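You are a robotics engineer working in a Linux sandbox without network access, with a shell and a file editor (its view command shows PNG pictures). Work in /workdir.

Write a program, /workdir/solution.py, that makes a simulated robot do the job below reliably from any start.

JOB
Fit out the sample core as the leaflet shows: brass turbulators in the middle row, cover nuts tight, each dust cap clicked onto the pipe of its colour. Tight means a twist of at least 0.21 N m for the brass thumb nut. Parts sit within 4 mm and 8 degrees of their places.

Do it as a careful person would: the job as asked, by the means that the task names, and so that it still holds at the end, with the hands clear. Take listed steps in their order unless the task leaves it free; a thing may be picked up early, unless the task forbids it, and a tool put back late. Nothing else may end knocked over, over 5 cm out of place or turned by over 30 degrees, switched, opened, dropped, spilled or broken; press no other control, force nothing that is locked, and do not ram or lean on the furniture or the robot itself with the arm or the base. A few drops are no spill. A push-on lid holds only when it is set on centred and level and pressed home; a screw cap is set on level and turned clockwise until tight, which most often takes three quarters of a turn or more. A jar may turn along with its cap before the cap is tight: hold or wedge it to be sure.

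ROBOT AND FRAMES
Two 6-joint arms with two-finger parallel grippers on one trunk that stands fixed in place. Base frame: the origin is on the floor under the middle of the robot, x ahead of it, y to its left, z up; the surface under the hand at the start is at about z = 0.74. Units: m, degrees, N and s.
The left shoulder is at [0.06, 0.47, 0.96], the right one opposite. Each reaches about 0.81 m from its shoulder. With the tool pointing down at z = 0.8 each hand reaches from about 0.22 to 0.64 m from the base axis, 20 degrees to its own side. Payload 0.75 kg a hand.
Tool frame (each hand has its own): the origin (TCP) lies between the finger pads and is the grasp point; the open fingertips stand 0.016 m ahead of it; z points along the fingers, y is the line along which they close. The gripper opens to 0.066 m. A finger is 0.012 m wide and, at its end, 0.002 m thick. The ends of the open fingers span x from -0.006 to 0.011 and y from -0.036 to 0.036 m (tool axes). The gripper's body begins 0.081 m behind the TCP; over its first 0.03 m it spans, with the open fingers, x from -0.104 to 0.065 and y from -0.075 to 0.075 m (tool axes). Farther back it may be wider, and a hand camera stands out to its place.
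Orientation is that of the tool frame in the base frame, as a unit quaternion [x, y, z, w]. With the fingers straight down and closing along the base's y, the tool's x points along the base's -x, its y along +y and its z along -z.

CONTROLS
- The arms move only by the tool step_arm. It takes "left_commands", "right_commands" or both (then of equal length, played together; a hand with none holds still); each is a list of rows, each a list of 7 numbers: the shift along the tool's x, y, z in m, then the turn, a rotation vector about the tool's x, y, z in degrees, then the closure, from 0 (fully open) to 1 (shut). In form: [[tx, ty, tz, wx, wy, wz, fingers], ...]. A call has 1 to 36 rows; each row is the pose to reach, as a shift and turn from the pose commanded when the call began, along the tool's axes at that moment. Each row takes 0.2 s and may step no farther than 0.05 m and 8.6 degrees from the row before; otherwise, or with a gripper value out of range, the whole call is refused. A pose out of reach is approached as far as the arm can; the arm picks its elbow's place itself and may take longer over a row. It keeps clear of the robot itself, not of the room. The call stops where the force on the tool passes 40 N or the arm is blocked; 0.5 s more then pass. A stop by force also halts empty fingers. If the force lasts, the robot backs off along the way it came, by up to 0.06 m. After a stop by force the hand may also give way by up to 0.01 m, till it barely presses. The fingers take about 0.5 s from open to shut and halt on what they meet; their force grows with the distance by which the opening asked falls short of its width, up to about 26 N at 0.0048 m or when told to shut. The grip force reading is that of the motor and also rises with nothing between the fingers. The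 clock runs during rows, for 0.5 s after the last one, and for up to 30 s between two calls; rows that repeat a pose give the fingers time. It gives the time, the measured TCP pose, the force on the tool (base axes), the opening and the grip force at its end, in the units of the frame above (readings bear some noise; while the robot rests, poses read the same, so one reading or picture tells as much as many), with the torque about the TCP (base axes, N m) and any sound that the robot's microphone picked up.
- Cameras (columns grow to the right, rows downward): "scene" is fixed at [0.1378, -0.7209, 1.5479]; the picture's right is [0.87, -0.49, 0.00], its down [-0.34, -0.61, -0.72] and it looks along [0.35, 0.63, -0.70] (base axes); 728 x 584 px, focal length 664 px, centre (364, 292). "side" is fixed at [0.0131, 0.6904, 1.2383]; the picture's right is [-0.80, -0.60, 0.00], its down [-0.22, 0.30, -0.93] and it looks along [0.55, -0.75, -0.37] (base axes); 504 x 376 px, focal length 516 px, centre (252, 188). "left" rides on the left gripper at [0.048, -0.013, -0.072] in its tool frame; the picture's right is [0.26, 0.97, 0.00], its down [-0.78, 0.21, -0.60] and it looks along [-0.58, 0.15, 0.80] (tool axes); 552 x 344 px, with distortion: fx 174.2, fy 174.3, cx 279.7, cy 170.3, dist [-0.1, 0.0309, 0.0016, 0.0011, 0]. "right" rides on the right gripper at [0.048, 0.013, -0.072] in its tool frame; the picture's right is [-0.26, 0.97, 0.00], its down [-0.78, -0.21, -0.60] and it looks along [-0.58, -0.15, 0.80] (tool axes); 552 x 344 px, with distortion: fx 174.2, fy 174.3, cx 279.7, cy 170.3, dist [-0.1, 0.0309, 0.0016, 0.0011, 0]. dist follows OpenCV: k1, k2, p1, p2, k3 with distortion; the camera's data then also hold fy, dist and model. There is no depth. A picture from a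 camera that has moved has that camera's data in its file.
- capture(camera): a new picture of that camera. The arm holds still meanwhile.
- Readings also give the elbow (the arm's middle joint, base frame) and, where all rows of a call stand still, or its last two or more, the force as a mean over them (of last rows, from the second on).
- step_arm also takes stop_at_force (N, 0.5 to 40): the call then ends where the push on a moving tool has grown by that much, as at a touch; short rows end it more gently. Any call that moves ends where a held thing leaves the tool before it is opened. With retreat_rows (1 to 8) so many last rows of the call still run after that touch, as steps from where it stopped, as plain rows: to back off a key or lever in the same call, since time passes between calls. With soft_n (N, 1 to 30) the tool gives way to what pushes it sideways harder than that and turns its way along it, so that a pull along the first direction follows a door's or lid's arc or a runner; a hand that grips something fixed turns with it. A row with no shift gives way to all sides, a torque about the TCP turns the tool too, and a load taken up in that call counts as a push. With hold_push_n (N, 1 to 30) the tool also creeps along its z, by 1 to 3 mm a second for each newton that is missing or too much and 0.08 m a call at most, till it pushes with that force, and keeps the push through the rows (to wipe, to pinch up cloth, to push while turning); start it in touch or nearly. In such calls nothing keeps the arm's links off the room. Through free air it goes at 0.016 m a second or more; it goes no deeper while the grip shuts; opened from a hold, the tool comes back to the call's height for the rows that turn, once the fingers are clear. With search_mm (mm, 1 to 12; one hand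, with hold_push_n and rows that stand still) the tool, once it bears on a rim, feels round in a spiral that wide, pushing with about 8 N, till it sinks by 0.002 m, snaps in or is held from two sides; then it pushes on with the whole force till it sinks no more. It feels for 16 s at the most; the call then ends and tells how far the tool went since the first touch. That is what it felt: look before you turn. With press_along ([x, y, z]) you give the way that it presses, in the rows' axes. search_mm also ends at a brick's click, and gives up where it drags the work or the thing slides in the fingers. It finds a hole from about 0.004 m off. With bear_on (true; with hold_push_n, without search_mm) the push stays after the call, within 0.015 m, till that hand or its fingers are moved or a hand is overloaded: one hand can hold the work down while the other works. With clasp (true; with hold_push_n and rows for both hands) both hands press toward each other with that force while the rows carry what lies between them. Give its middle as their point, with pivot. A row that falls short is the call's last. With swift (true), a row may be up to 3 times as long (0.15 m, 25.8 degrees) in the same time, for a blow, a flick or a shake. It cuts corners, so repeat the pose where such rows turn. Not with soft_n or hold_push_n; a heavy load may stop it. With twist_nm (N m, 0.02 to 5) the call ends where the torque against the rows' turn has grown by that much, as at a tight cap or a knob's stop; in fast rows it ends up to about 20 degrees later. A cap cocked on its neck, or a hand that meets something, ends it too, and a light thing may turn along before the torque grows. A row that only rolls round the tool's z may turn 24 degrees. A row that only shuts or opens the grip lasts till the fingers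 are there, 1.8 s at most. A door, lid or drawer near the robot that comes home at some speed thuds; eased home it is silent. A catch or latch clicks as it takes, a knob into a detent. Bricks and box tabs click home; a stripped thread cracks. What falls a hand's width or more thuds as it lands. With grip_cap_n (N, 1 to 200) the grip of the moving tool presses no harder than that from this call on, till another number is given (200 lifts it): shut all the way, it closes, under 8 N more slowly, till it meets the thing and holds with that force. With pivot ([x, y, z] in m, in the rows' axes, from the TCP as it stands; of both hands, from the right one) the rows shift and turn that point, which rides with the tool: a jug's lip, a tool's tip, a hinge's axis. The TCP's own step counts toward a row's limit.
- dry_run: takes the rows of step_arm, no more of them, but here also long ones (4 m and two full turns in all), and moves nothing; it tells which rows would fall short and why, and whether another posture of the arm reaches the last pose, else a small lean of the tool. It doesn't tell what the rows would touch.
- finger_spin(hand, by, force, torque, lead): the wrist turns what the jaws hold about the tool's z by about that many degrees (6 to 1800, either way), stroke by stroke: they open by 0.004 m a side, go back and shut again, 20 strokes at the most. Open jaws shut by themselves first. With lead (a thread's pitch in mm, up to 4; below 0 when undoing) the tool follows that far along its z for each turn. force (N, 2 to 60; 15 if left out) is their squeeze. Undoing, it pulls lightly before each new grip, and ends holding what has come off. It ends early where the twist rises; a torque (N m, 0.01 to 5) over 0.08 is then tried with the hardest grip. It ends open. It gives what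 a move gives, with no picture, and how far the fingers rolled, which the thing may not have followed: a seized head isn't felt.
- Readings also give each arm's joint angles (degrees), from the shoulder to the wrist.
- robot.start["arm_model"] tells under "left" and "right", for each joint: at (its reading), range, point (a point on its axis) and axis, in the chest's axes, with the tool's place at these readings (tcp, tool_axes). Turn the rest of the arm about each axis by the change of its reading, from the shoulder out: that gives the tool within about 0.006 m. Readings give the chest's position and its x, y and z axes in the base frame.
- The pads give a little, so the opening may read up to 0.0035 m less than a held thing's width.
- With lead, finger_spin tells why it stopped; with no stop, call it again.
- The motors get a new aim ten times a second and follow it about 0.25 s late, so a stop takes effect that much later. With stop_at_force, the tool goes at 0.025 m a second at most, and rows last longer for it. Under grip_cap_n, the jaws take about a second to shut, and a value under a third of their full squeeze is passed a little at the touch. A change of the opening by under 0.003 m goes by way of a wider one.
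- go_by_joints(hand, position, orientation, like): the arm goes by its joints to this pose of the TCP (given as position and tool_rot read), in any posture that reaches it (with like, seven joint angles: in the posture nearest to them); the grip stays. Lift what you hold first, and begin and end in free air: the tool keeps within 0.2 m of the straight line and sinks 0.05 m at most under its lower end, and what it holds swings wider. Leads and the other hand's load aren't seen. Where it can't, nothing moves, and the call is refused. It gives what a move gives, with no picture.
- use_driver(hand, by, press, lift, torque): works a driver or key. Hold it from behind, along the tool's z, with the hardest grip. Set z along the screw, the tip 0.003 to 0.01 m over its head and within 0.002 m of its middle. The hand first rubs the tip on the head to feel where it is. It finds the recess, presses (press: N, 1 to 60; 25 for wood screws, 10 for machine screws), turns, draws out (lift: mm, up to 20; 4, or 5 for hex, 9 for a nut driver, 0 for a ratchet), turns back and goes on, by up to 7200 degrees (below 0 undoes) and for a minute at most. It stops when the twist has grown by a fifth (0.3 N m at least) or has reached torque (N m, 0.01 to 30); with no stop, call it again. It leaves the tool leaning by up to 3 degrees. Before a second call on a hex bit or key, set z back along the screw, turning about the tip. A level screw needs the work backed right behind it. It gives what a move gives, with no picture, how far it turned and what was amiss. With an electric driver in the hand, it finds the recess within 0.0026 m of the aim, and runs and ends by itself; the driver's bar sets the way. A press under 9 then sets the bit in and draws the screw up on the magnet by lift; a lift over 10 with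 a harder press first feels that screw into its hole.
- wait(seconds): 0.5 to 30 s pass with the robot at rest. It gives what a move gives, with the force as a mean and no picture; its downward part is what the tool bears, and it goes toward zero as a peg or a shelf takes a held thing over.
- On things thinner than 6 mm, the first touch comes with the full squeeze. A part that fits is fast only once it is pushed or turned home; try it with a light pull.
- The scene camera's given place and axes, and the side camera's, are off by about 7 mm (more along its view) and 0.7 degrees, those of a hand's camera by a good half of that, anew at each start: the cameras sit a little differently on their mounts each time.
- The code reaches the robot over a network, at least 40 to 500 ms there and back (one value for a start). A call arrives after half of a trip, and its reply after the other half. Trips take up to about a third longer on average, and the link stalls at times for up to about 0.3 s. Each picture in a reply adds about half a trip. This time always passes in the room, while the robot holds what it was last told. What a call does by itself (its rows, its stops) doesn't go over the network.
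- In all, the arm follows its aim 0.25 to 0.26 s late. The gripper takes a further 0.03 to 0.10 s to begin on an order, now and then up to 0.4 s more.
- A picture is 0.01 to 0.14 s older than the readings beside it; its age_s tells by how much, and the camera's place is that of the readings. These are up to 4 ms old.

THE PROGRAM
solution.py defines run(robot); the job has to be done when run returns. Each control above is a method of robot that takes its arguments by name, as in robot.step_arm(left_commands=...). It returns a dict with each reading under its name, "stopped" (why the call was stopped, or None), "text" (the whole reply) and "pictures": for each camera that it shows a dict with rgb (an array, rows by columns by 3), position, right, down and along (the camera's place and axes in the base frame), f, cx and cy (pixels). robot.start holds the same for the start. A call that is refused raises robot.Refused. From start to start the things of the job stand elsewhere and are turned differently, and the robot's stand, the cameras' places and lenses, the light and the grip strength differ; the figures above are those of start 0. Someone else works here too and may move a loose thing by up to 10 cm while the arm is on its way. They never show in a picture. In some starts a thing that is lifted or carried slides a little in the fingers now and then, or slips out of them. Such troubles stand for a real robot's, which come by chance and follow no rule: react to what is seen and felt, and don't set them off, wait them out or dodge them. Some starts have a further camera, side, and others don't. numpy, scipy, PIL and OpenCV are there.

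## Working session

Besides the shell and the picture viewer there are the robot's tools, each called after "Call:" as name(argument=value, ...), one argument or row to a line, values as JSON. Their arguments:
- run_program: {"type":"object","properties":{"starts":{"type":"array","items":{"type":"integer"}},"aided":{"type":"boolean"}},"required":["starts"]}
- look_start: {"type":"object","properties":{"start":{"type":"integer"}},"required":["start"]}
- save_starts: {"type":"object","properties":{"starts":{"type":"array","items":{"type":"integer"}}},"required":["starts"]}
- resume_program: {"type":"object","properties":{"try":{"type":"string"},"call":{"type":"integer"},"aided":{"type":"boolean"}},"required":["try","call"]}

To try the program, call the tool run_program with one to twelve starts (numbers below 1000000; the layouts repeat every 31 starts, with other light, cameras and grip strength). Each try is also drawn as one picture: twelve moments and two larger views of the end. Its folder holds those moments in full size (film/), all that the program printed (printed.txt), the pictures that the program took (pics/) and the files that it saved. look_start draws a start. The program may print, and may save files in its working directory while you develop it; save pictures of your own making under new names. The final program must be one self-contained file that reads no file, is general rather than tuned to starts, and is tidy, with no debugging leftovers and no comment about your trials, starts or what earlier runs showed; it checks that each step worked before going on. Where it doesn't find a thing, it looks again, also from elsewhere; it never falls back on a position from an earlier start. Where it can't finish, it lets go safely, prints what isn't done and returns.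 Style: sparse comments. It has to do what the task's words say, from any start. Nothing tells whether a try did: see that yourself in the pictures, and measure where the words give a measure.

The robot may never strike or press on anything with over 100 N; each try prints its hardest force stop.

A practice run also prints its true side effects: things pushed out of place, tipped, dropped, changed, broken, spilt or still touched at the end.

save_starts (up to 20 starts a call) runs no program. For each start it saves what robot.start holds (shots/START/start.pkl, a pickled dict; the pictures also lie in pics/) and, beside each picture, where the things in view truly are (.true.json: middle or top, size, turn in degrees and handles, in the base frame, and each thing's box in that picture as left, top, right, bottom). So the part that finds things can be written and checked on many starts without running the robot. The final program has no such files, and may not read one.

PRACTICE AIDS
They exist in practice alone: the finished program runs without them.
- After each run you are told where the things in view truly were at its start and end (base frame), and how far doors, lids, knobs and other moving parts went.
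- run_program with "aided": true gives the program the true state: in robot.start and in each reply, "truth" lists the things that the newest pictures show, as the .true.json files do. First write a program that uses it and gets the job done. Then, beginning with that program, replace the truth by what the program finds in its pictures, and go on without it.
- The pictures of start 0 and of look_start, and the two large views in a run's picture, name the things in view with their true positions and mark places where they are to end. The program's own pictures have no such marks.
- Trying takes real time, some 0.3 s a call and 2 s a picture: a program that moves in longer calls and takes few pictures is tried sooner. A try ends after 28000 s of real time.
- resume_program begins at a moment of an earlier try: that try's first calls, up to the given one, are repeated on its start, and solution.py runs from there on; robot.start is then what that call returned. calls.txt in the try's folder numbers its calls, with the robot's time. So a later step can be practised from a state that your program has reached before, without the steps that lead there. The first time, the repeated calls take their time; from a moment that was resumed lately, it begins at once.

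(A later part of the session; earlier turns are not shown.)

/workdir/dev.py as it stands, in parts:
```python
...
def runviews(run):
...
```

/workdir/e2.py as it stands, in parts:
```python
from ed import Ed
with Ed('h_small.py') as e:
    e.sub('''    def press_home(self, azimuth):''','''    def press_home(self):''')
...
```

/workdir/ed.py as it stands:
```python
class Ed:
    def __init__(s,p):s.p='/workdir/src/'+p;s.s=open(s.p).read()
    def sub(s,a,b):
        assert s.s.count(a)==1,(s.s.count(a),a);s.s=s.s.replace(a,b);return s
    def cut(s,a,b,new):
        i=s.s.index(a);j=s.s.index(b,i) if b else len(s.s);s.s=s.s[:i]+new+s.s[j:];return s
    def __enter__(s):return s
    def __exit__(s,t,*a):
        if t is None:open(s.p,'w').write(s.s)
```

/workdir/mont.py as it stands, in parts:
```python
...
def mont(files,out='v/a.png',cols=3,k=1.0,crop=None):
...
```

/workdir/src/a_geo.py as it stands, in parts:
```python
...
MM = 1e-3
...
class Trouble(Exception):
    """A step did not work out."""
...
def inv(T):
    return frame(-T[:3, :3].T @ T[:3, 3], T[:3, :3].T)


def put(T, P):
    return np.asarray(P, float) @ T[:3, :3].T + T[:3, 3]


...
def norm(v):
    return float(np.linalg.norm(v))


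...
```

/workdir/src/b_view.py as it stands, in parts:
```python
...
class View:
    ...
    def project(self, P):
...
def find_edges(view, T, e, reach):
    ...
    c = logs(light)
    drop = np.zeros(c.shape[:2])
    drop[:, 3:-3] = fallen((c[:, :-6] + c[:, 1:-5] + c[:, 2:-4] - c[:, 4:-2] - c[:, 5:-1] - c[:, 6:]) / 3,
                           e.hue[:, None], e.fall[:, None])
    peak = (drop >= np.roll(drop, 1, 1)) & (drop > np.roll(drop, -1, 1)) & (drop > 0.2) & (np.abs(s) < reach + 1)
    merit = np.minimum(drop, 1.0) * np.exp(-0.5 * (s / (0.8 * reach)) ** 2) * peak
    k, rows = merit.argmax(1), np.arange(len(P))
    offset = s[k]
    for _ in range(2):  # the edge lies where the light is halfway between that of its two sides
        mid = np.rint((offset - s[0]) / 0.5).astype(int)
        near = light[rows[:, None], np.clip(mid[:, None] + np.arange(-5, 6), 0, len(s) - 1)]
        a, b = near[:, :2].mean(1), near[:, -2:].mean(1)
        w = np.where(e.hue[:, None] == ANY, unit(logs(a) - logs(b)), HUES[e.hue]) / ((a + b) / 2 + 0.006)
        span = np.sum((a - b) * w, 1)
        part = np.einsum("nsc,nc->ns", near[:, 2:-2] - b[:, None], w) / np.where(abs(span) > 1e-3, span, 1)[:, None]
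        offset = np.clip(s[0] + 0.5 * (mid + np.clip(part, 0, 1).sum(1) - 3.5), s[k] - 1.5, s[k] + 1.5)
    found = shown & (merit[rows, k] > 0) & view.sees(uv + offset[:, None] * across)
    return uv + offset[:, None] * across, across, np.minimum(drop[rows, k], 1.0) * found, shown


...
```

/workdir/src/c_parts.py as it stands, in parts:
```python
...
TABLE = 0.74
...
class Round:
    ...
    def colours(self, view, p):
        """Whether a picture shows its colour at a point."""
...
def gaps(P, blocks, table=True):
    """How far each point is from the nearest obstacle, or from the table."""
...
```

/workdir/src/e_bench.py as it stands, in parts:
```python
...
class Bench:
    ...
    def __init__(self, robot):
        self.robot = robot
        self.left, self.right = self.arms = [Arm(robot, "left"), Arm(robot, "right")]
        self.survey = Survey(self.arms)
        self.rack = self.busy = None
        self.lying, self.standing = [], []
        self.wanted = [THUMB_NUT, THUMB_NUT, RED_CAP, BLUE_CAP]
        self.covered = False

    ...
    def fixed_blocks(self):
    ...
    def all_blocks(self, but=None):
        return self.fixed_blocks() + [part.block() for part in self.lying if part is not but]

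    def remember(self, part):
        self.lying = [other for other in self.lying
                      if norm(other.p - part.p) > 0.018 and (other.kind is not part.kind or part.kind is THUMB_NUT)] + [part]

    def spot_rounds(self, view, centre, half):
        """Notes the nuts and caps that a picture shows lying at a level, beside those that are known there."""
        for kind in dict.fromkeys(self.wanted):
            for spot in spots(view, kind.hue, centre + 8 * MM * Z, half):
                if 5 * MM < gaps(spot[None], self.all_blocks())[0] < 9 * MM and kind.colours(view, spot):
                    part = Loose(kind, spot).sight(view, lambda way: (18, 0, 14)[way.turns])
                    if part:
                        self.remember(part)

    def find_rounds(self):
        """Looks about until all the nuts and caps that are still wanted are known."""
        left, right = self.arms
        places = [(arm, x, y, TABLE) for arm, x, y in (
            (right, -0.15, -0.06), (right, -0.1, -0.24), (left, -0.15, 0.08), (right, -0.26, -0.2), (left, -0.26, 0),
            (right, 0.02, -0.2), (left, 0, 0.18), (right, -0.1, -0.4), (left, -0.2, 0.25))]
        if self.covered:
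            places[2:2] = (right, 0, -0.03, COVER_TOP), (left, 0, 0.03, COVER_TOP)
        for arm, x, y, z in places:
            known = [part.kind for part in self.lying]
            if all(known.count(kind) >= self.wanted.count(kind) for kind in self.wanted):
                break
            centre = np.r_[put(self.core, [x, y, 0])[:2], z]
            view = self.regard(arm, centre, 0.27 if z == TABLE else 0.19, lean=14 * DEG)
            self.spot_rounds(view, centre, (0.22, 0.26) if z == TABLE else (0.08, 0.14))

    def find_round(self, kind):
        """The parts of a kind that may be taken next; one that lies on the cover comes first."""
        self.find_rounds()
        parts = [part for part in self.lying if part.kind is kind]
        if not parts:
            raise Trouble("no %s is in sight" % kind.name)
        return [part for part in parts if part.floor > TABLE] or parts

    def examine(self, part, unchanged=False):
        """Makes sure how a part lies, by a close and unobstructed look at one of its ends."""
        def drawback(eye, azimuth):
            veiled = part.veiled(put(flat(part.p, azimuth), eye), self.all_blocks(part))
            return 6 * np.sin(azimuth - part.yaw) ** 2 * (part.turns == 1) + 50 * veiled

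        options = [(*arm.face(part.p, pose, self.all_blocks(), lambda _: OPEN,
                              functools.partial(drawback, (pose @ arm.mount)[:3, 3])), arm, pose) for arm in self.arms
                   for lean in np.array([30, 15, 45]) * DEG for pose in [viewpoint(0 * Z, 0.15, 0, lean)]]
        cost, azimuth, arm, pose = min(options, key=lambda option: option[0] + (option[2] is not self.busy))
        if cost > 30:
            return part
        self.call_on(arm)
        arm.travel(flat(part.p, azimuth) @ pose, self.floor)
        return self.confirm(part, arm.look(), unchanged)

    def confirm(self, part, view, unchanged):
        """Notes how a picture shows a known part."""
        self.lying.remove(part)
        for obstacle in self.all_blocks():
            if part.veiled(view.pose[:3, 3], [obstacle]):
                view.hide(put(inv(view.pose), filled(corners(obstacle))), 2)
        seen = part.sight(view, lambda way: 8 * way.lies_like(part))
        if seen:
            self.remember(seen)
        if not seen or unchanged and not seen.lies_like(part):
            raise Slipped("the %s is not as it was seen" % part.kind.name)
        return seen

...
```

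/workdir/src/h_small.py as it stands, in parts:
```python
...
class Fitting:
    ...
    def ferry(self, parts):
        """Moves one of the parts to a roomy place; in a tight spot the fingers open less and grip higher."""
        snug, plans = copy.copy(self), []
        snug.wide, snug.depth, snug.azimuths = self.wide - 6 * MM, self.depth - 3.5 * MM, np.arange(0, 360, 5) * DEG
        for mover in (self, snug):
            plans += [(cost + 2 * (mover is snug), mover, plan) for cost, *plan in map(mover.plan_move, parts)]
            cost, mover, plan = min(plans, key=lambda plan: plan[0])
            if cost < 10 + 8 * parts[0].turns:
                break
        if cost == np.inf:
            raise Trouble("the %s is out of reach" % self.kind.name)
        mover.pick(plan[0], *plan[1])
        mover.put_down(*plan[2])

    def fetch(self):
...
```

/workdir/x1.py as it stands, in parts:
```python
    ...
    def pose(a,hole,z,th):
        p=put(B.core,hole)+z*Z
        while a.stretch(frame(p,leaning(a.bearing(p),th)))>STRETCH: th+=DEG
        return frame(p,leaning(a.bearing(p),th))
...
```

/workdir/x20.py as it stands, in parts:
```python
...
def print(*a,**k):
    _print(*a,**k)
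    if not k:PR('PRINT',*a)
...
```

View /workdir/runs/051_start111/film.png

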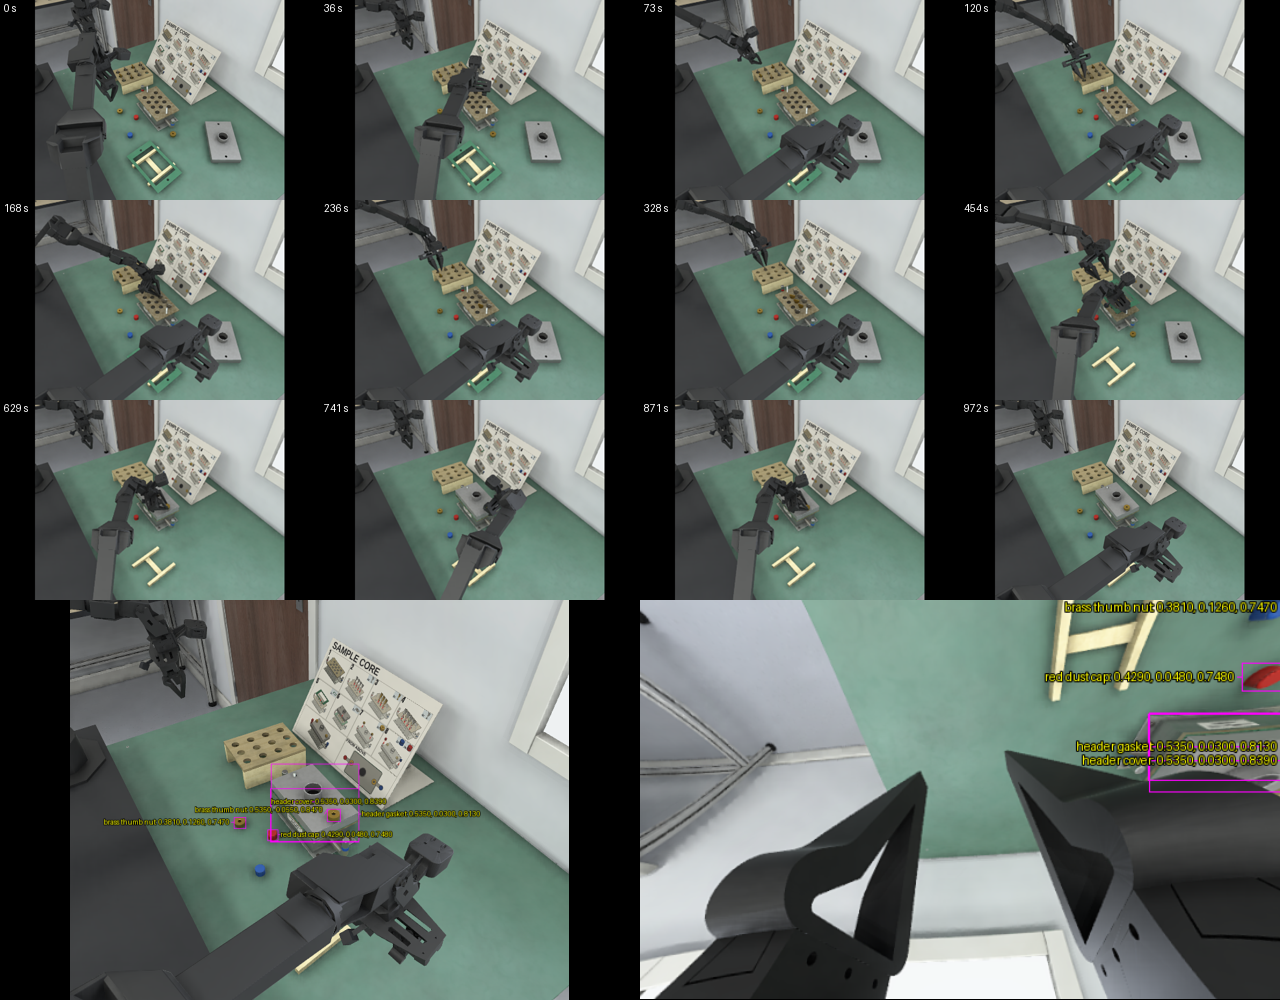

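```bash
cd /workdir && grep -E "SIGHT|PICK|TROUBLE|DONE" runs/051_start111/log.txt | cut -c1-200; sed -n '/^\[333\] PICK/,/^\[345\] PICK/p' runs/051_start111/log.txt | cut -c1-220; echo;  grep -E "SIGHT|PICK|TROUBLE|PUT" runs/051_start105/log.txt | sed -n '/^\[470/,$p' | cut -c1-200
```

```text
[251] SIGHT thumb nut [ 523.4  -132.96] d 0.33 [57 47 29 28 12 39 28  7 17 32] t0 yaw 0 [-3.33  0.52] []
[251] SIGHT thumb nut [ 399.4  -160.96] d 0.26 [-43 -49 -50 -30  -4  -1 -50 -34  -6 -50] None []
[251] SIGHT red cap [429.4   49.04] d 0.32 [47 31 13 33 23 25 17 47  3 23] t0 yaw -0 [-2.36 -2.23] []
[251] SIGHT blue cap [353.4  -30.96] d 0.26 [47 31  1 -1 -1  1  1 13 11  3] t0 yaw 0 [-0.42 -0.71] []
[251] SIGHT blue cap [ 573.4  -104.96] d 0.36 [ -3 -15 -19  -7 -11  -9  -5 -15 -15  -7] None []
[253] SIGHT thumb nut [ 399.64 -160.9 ] d 0.27 [-35 -39 -39 -32  -5 -21 -38   0   1 -23] None []
[253] SIGHT thumb nut [ 369.64 -254.9 ] d 0.24 [-57 -43 -31 -33 -26 -38 -31 -35 -26 -40] None []
[253] SIGHT thumb nut [ 327.64 -168.9 ] d 0.26 [-46 -37 -32 -23 -26 -18 -33 -30 -18 -17] None []
[253] SIGHT thumb nut [ 413.64 -260.9 ] d 0.25 [-41 -41 -49 -39  15 -11 -44 -15  13 -30] t1 yaw 97 [-5.44  2.83] []
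[253] SIGHT thumb nut [ 357.64 -172.9 ] d 0.26 [-51 -49 -32 -47 -41 -43 -32 -40 -43 -33] None []
[253] SIGHT blue cap [569.64 -78.9 ] d 0.38 [-25 -19 -13 -15  -3  -3  -3  -1 -11 -10] None []
[291] DONE Gasket t 474.2 []
[333] DONE Cover t 532.7 []
[333] PICK thumb nut right [ 520.07 -132.45  749.75] t0 yaw 0 lean 45 az 61
[335] SIGHT thumb nut [ 520.07 -132.45] d 0.12 [ 54 -10 -31 -42  -4 -27 -28 -11 -46 -48] t0 yaw 0 [-2.7   0.76] []
[341] TROUBLE Slipped('the right hand missed a part')
[345] SIGHT thumb nut [ 455.4  -148.96] d 0.28 [55 39 22 10  9 16 16  5 15 22] t0 yaw -0 [-2.64 -1.6 ] []
[345] SIGHT blue cap [ 573.4  -104.96] d 0.36 [-29 -45 -29 -17  -5  -7  -3 -13  -9  -7] None []
[345] PICK thumb nut right [ 452.76 -150.57  749.75] t0 yaw -0 lean 33 az 4
[347] SIGHT thumb nut [ 452.76 -150.57] d 0.12 [ 61  37   8  -4 -24 -17   5 -18 -27  -6] t0 yaw -0 [-1.05  0.96] []
[487] DONE Nut t 954.4 []
[487] TROUBLE Trouble('the thumb nut is out of reach')
[489] TROUBLE Trouble('the thumb nut is out of reach')
[491] TROUBLE Trouble('the thumb nut is out of reach')
[333] PICK thumb nut right [ 520.07 -132.45  749.75] t0 yaw 0 lean 45 az 61
[334]   mv r 18 [ 518.91 -136.69  801.79] q [  26.   38.   98.   87.   22. -102.] lag [ 0.07 -0.23 -0.64 -0.76 -0.05  0.64] F [-2.8 -2.2  1.7] M [0.11, 0.08, 0.07] op 42.2 0.1 t 541.7 
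[335] SIGHT thumb nut [ 520.07 -132.45] d 0.12 [ 54 -10 -31 -42  -4 -27 -28 -11 -46 -48] t0 yaw 0 [-2.7   0.76] []
[336]   mv r 4 [ 516.5  -136.21  789.23] q [  26.   39.   98.   90.   22. -106.] lag [ 0.12 -0.32  0.08 -0.81 -0.11  0.84] F [1.5 0.1 1.6] M [0.08, 0.03, 0.13] op 42.2 0.1 t 543.5 
[337]   mv r 4 [ 513.86 -137.14  775.68] q [  26.   41.   98.   92.   22. -108.] lag [ 0.14 -0.29 -0.51  0.27 -0.17 -0.3 ] F [-4.5 -2.2  2.9] M [0.09, 0.01, 0.13] op 42.2 0.2 t 545.0 
[338]   mv r 3 [ 513.02 -137.37  764.8 ] q [  26.   42.   98.   95.   22. -110.] lag [ 0.17 -0.39 -0.54  1.49 -0.28 -1.47] F [-5.3 -2.9  3.7] M [0.02, 0.0, 0.04] op 42.2 0.1 t 546.2 
[339]   mv r 2 [ 515.27 -136.37  762.29] q [  26.   43.   98.   99.   22. -114.] lag [ 0.15 -0.22 -0.72  0.18 -0.16 -0.21] F [-4.  -1.5  3.3] M [0.06, -0.02, 0.08] op 42.2 0.1 t 547.2 
[340]   mv r 2 [ 515.14 -135.85  760.46] q [  26.   43.   98.  100.   22. -116.] lag [ 0.05 -0.19 -0.91 -1.51  0.2   1.44] F [-3.5 -1.7  3.1] M [0.08, 0.02, 0.12] op 42.2 0.0 t 548.2 
[341]   mv r 5 [ 514.87 -135.66  760.04] q [  27.   43.   98.   99.   22. -115.] lag [-0.   -0.22 -0.78 -0.69  0.29  0.52] F [-2.8 -1.5  2.5] M [-0.03, 0.02, 0.03] op 0.0 25.8 t 550.1 
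[341] TROUBLE Slipped('the right hand missed a part')
[342]   mv r 3 [ 515.2  -135.81  759.72] q [  26.   43.   97.   98.   21. -114.] lag [ 0.02 -0.28 -0.64 -0.14  0.33  0.14] F [-3.  -2.   1.2] M [0.13, 0.05, 0.04] op 60.0 0.1 t 551.7 
[343]   mv r 5 [ 514.55 -135.45  786.1 ] q [  27.   40.   98.   91.   22. -106.] lag [-0.02 -2.78 -0.04 -0.88 -0.27  1.08] F [ 5.6  3.7 -4.7] M [0.07, 0.01, 0.01] op 60.0 0.2 t 553.4 
[343] PRINT Trying again: the right hand missed a part
[344]   mv r 13 [354.77 -67.9  926.33] q [52. 21. 88.  6. 57.  3.] lag [ 0.14 -2.32 -1.21  0.01  0.32 -0.01] F [ 0.2 -0.9 -3.5] M [0.15, -0.07, 0.01] op 60.0 0.1 t 556.8 
[345] SIGHT thumb nut [ 455.4  -148.96] d 0.28 [55 39 22 10  9 16 16  5 15 22] t0 yaw -0 [-2.64 -1.6 ] []
[345] SIGHT blue cap [ 573.4  -104.96] d 0.36 [-29 -45 -29 -17  -5  -7  -3 -13  -9  -7] None []
[345] PICK thumb nut right [ 452.76 -150.57  749.75] t0 yaw -0 lean 33 az 4

[470] PICK thumb nut left [409.85 -46.53 749.75] t0 yaw -0 lean 21 az -51
[473] SIGHT thumb nut [409.85 -46.53] d 0.13 [ 65   2   6 -17 -11   2 -15 -11 -17  10] t0 yaw -0 [-0.4   1.69] []
[480] TROUBLE Slipped('a part slipped from the left hand')
[485] SIGHT thumb nut [367.79 -76.66] d 0.25 [39 43 -2  0 -5  6 -2  2  5 -1] t0 yaw -0 [1.51 0.54] []
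[485] SIGHT blue cap [ 571.79 -102.66] d 0.36 [-27 -35 -31  -7  -9  -7  -3 -11 -11  -9] None []
[485] PICK thumb nut left [369.3  -76.12 749.75] t0 yaw -0 lean 24 az -60
[488] SIGHT thumb nut [369.3  -76.12] d 0.13 [-13  61 -20 -21 -28 -44 -25 -22 -27 -11] t2 yaw 0 [-0.35  1.81] []
[488] TROUBLE Slipped('the thumb nut is not as it was seen')
[492] SIGHT thumb nut [368.95 -74.31] d 0.15 [ 27  69  -7 -17  -7  -6 -17  -3   0   3] t2 yaw 0 [0.03 0.29] []
[492] PICK thumb nut right [368.99 -74.02 745.25] t2 yaw 0 lean -36 az 130
[495] SIGHT thumb nut [368.99 -74.02] d 0.14 [ 55  55 -23 -26 -25 -24 -19 -20 -23 -28] t2 yaw -0 [ 0.1  -2.83] []
[503] PUT [290.  -40.  753.8] t1 yaw 80 lean 54 az 80
[514] SIGHT thumb nut [290. -40.] d 0.15 [-17 -27  37  15 -45 -28   6 -17 -31  -5] t1 yaw 80 [2.56 0.96] []
[514] PICK thumb nut left [292.56 -39.04 753.8 ] t1 yaw 80 lean -36 az 80
[517] SIGHT thumb nut [292.56 -39.04] d 0.14 [-21 -25  48 -20 -31 -14 -16 -10 -26 -23] t1 yaw 80 [0.23 3.25] []
[525] PUT [290.   -40.   749.75] t0 yaw -120 lean 54 az 240
[535] PICK thumb nut left [290.   -40.   749.75] t0 yaw 240 lean 12 az -106
[538] SIGHT thumb nut [290. -40.] d 0.13 [-65 -65 -69 -70 -55 -57 -70 -71 -55 -57] None []
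[538] TROUBLE Slipped('the thumb nut is not as it was seen')
[543] SIGHT thumb nut [301.79  13.34] d 0.27 [ 49  35  -1   7  11   7 -10  13  18   7] t0 yaw 0 [-0.77 -2.21] []
[543] SIGHT blue cap [ 571.79 -102.66] d 0.36 [-31 -41 -31  -7 -11  -7  -7 -17  -7  -7] None []
[543] PICK thumb nut left [301.02  11.13 749.75] t0 yaw 0 lean 12 az -17
[546] SIGHT thumb nut [301.02  11.13] d 0.13 [ 61  35 -29 -22 -17  -2 -15 -15 -11 -21] t0 yaw 0 [0.6  1.35] []
[668] PICK red cap left [365.42  46.29 748.5 ] t0 yaw 0 lean 9 az -54
[670] SIGHT red cap [365.42  46.29] d 0.14 [ 47  31  -1 -19 -23   1 -19 -24 -17 -11] t0 yaw -0 [0.33 0.92] []
[697] PICK blue cap right [412.77 152.47 748.5 ] t0 yaw 0 lean 48 az 50
[700] SIGHT blue cap [412.77 152.47] d 0.12 [ 47  33 -35 -27 -37 -15 -17  11 -17 -11] t0 yaw 0 [-0.23  0.01] []
```

```bash
cd /workdir && python - <<'E'
from ed import Ed
with Ed('e_bench.py') as e:
    e.sub("self.lying, self.standing = [], []","self.lying, self.standing, self.doubted = [], [], []")
    e.sub("""    def spot_rounds(self""",'''    def doubt(self, part):
        """Forgets a part, and has the next search pass its place by."""
        self.lying = [other for other in self.lying if other is not part]
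        self.doubted.append(part.p)

    def spot_rounds(self''')
    e.sub("""                if 5 * MM < gaps(spot[None], self.all_blocks())[0] < 9 * MM and kind.colours(view, spot):
""","""                free = 5 * MM < gaps(spot[None], self.all_blocks())[0] < 9 * MM
                if free and all(norm(spot - p) > 0.015 for p in self.doubted) and kind.colours(view, spot):
""")
    e.sub("""        for arm, x, y, z in places:
            known = [part.kind for part in self.lying]
            if all(known.count(kind) >= self.wanted.count(kind) for kind in self.wanted):
                break
""","""        self.lying = [part for part in self.lying if gaps(part.p[None], self.fixed_blocks())[0] > 0]
        for arm, x, y, z in places:
            known = [part.kind for part in self.lying]
            if all(known.count(kind) >= self.wanted.count(kind) for kind in self.wanted):
                return
""")
    e.sub("""else (0.08, 0.14))
""","""else (0.08, 0.14))
        self.doubted.clear()
""")
    e.cut("        self.find_rounds()\n        parts = [part","    def examine(",'''        for _ in range(2):
            self.find_rounds()
            parts = [part for part in self.lying if part.kind is kind]
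            if parts:
                return [part for part in parts if part.floor > TABLE] or parts
        raise Trouble("no %s is in sight" % kind.name)

''')
    e.sub("""            self.remember(seen)
        if not seen or""","""            self.remember(seen)
        else:
            self.doubt(part)
        if not seen or""")
with Ed('h_small.py') as e:
    e.sub("""        if cost == np.inf:
            raise Trouble("the %s is out of reach" % self.kind.name)
""","""        if cost == np.inf:
            for part in parts:
                self.bench.doubt(part)
            raise Trouble("the %s is out of reach" % self.kind.name)
""")
E
cat > t94.py <<'E'
from dev import *
L,V=runviews('051_start111')
best=[]
c=L['core']
P=put(c,[0.21,0.04,0.09])
for v in V:
    u=v.project(put(inv(v.pose),P));d=norm(v.pose[:3,3]-P)
    if 100<u[0]<450 and 40<u[1]<200: best.append((d,v.n,v))
best.sort(key=lambda b:b[:2])
print([(round(b[0],2),b[1]) for b in best[:20]])
mont([cv2.resize(b[2].rgb[::-1,::-1,::-1],None,fx=1.7,fy=1.7,interpolation=cv2.INTER_CUBIC) for b in best[:24:6]],cols=2)
E
python t94.py
```

```text
[(0.25, 74), (0.31, 290), (0.31, 287), (0.31, 285), (0.31, 283), (0.31, 279), (0.31, 274), (0.31, 271), (0.31, 257), (0.32, 332), (0.32, 329), (0.32, 327), (0.32, 323), (0.32, 318), (0.32, 310), (0.32, 295), (0.34, 15), (0.35, 21), (0.35, 11), (0.36, 28)]
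```

View /workdir/v/a.png

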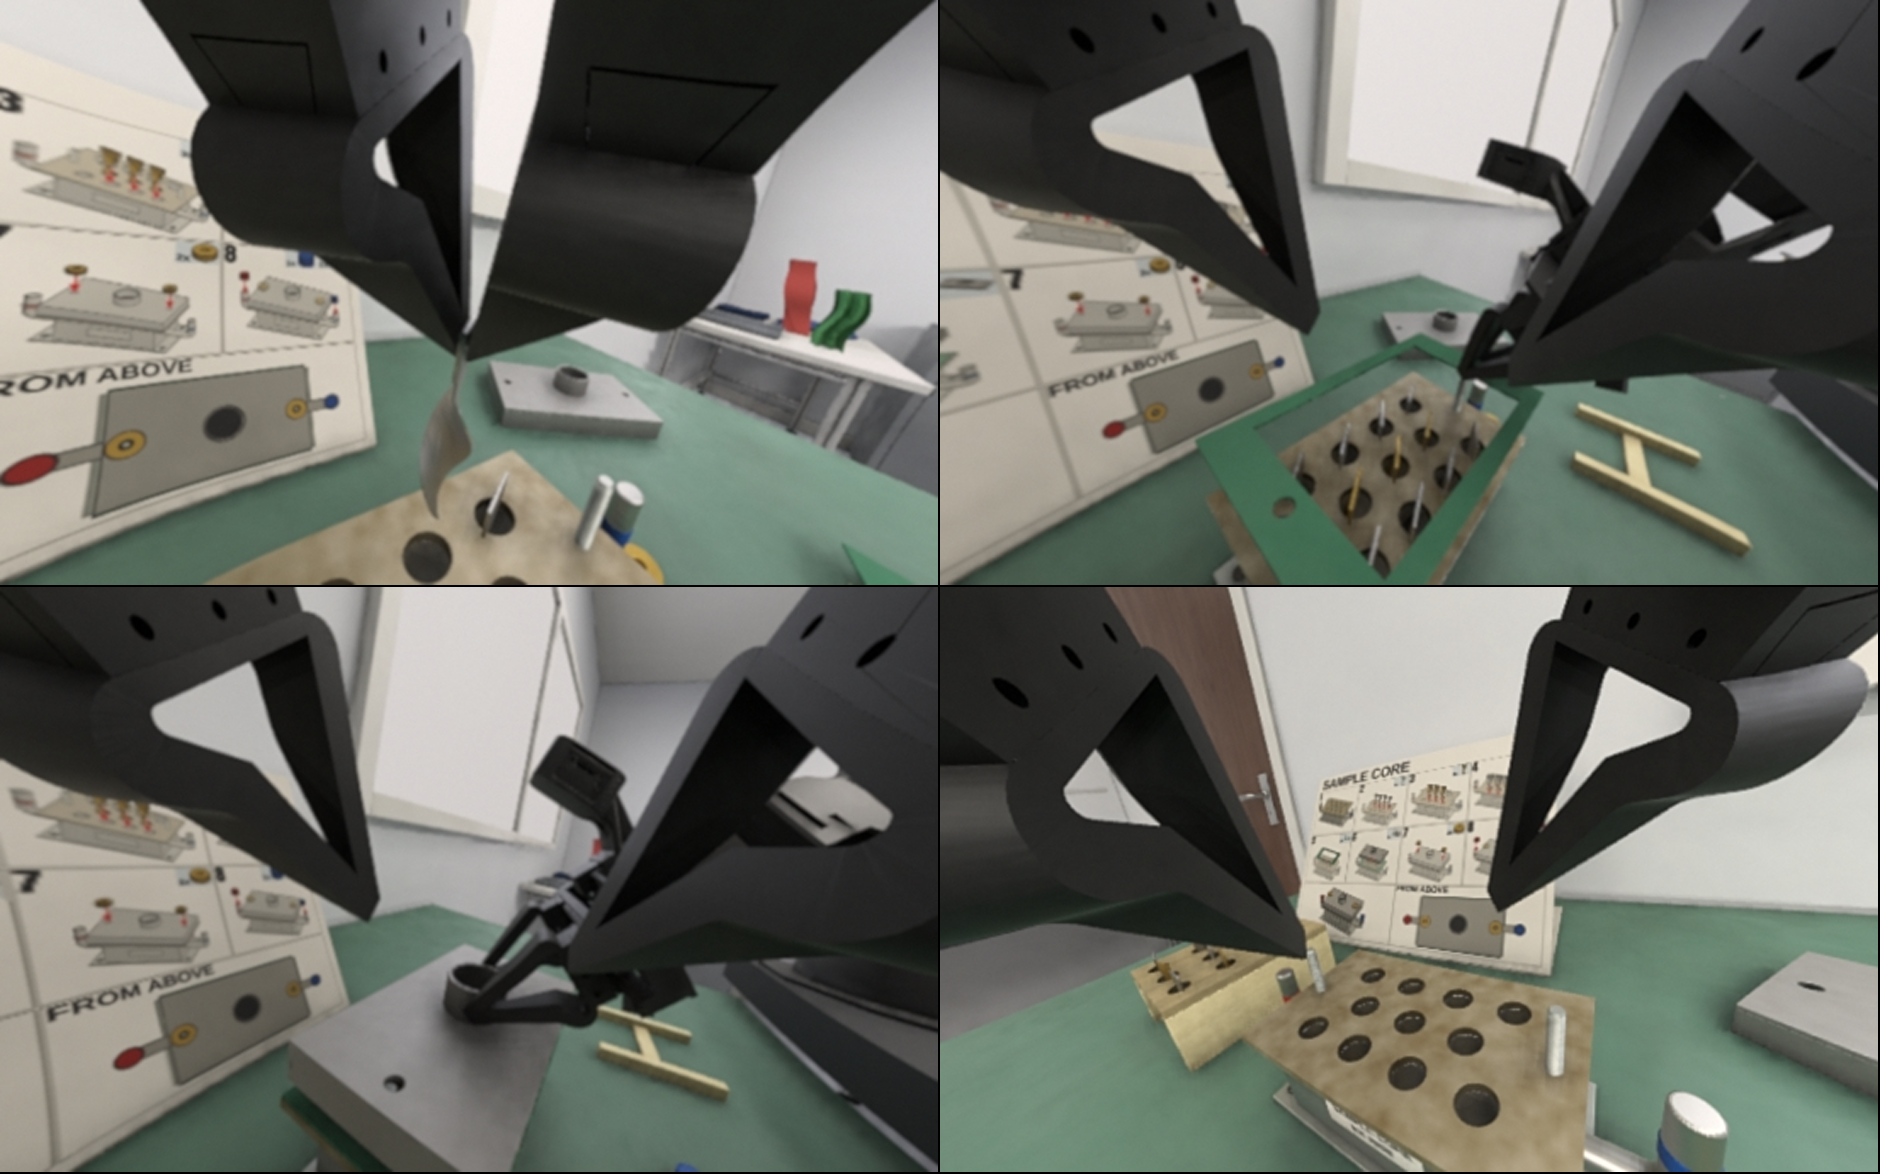

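View /workdir/start0/pics/000_scene.png

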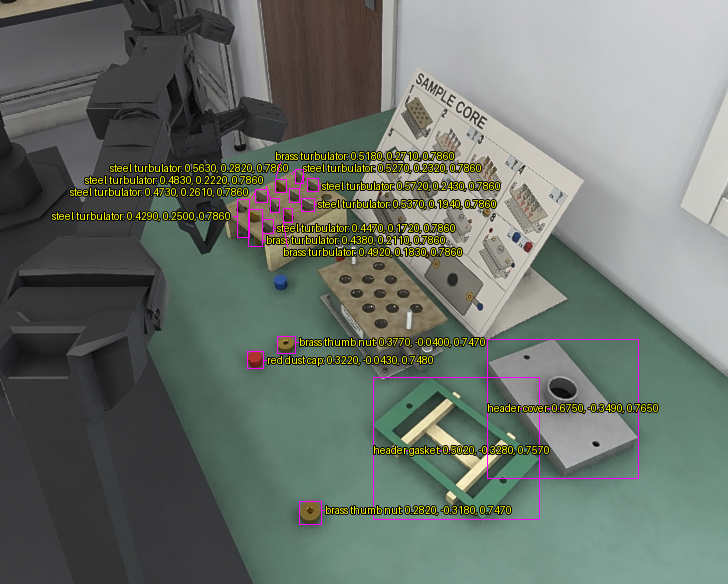

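```bash
cd /workdir && wc -l src/*.py && cat clean.sh mk.sh sm.sh && ls runs | tail -15
```

```text
   110 src/a_geo.py
   273 src/b_view.py
   282 src/c_parts.py
   419 src/d_arm.py
   259 src/e_bench.py
   206 src/f_turb.py
   263 src/g_plates.py
   354 src/h_small.py
    33 src/i_run.py
  2199 total
#!/bin/bash
cd /workdir; cat src/[a-y]_*.py | grep -v "self\.dbg(" > solution.py; python -c "import ast;ast.parse(open('solution.py').read())"
#!/bin/bash
cd /workdir; cat src/[a-y]_*.py harness.py "$@" > solution.py; python -c "import ast;ast.parse(open('solution.py').read())"
#!/bin/bash
# summary of a run: troubles, picks, finishing times, weak signs
for d in "$@"; do echo "== $d"; f=runs/$d/log.txt
grep -E "TROUBLE|PICK|PUT|DONE (Gasket|Cover|Nut|Cap)|Traceback|Error|heard" $f | grep -v "NOTE" | sed -E 's/ +/ /g' | cut -c1-130
echo "blade min $(grep BLADE $f | grep -oE ' 0\.[0-9]{2} op' | sort | head -2 | tr -d '\n') n=$(grep -c BLADE $f) moves=$(grep -c 'MOVE' $f) tabs $(grep TAB $f | awk '{print $NF}' | sort | head -3 | tr '\n' ' ') inhand=$(grep -c INHAND $f) first=$(grep -c 'NOTE first' $f) slip=$(grep -c 'NOTE slip' $f)"
done
050_start16
050_start2
050_start28
051_start100
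051_start103
051_start105
051_start108
051_start111
051_start113
051_start116
051_start119
051_start122
051_start93
051_start95
051_start98
```

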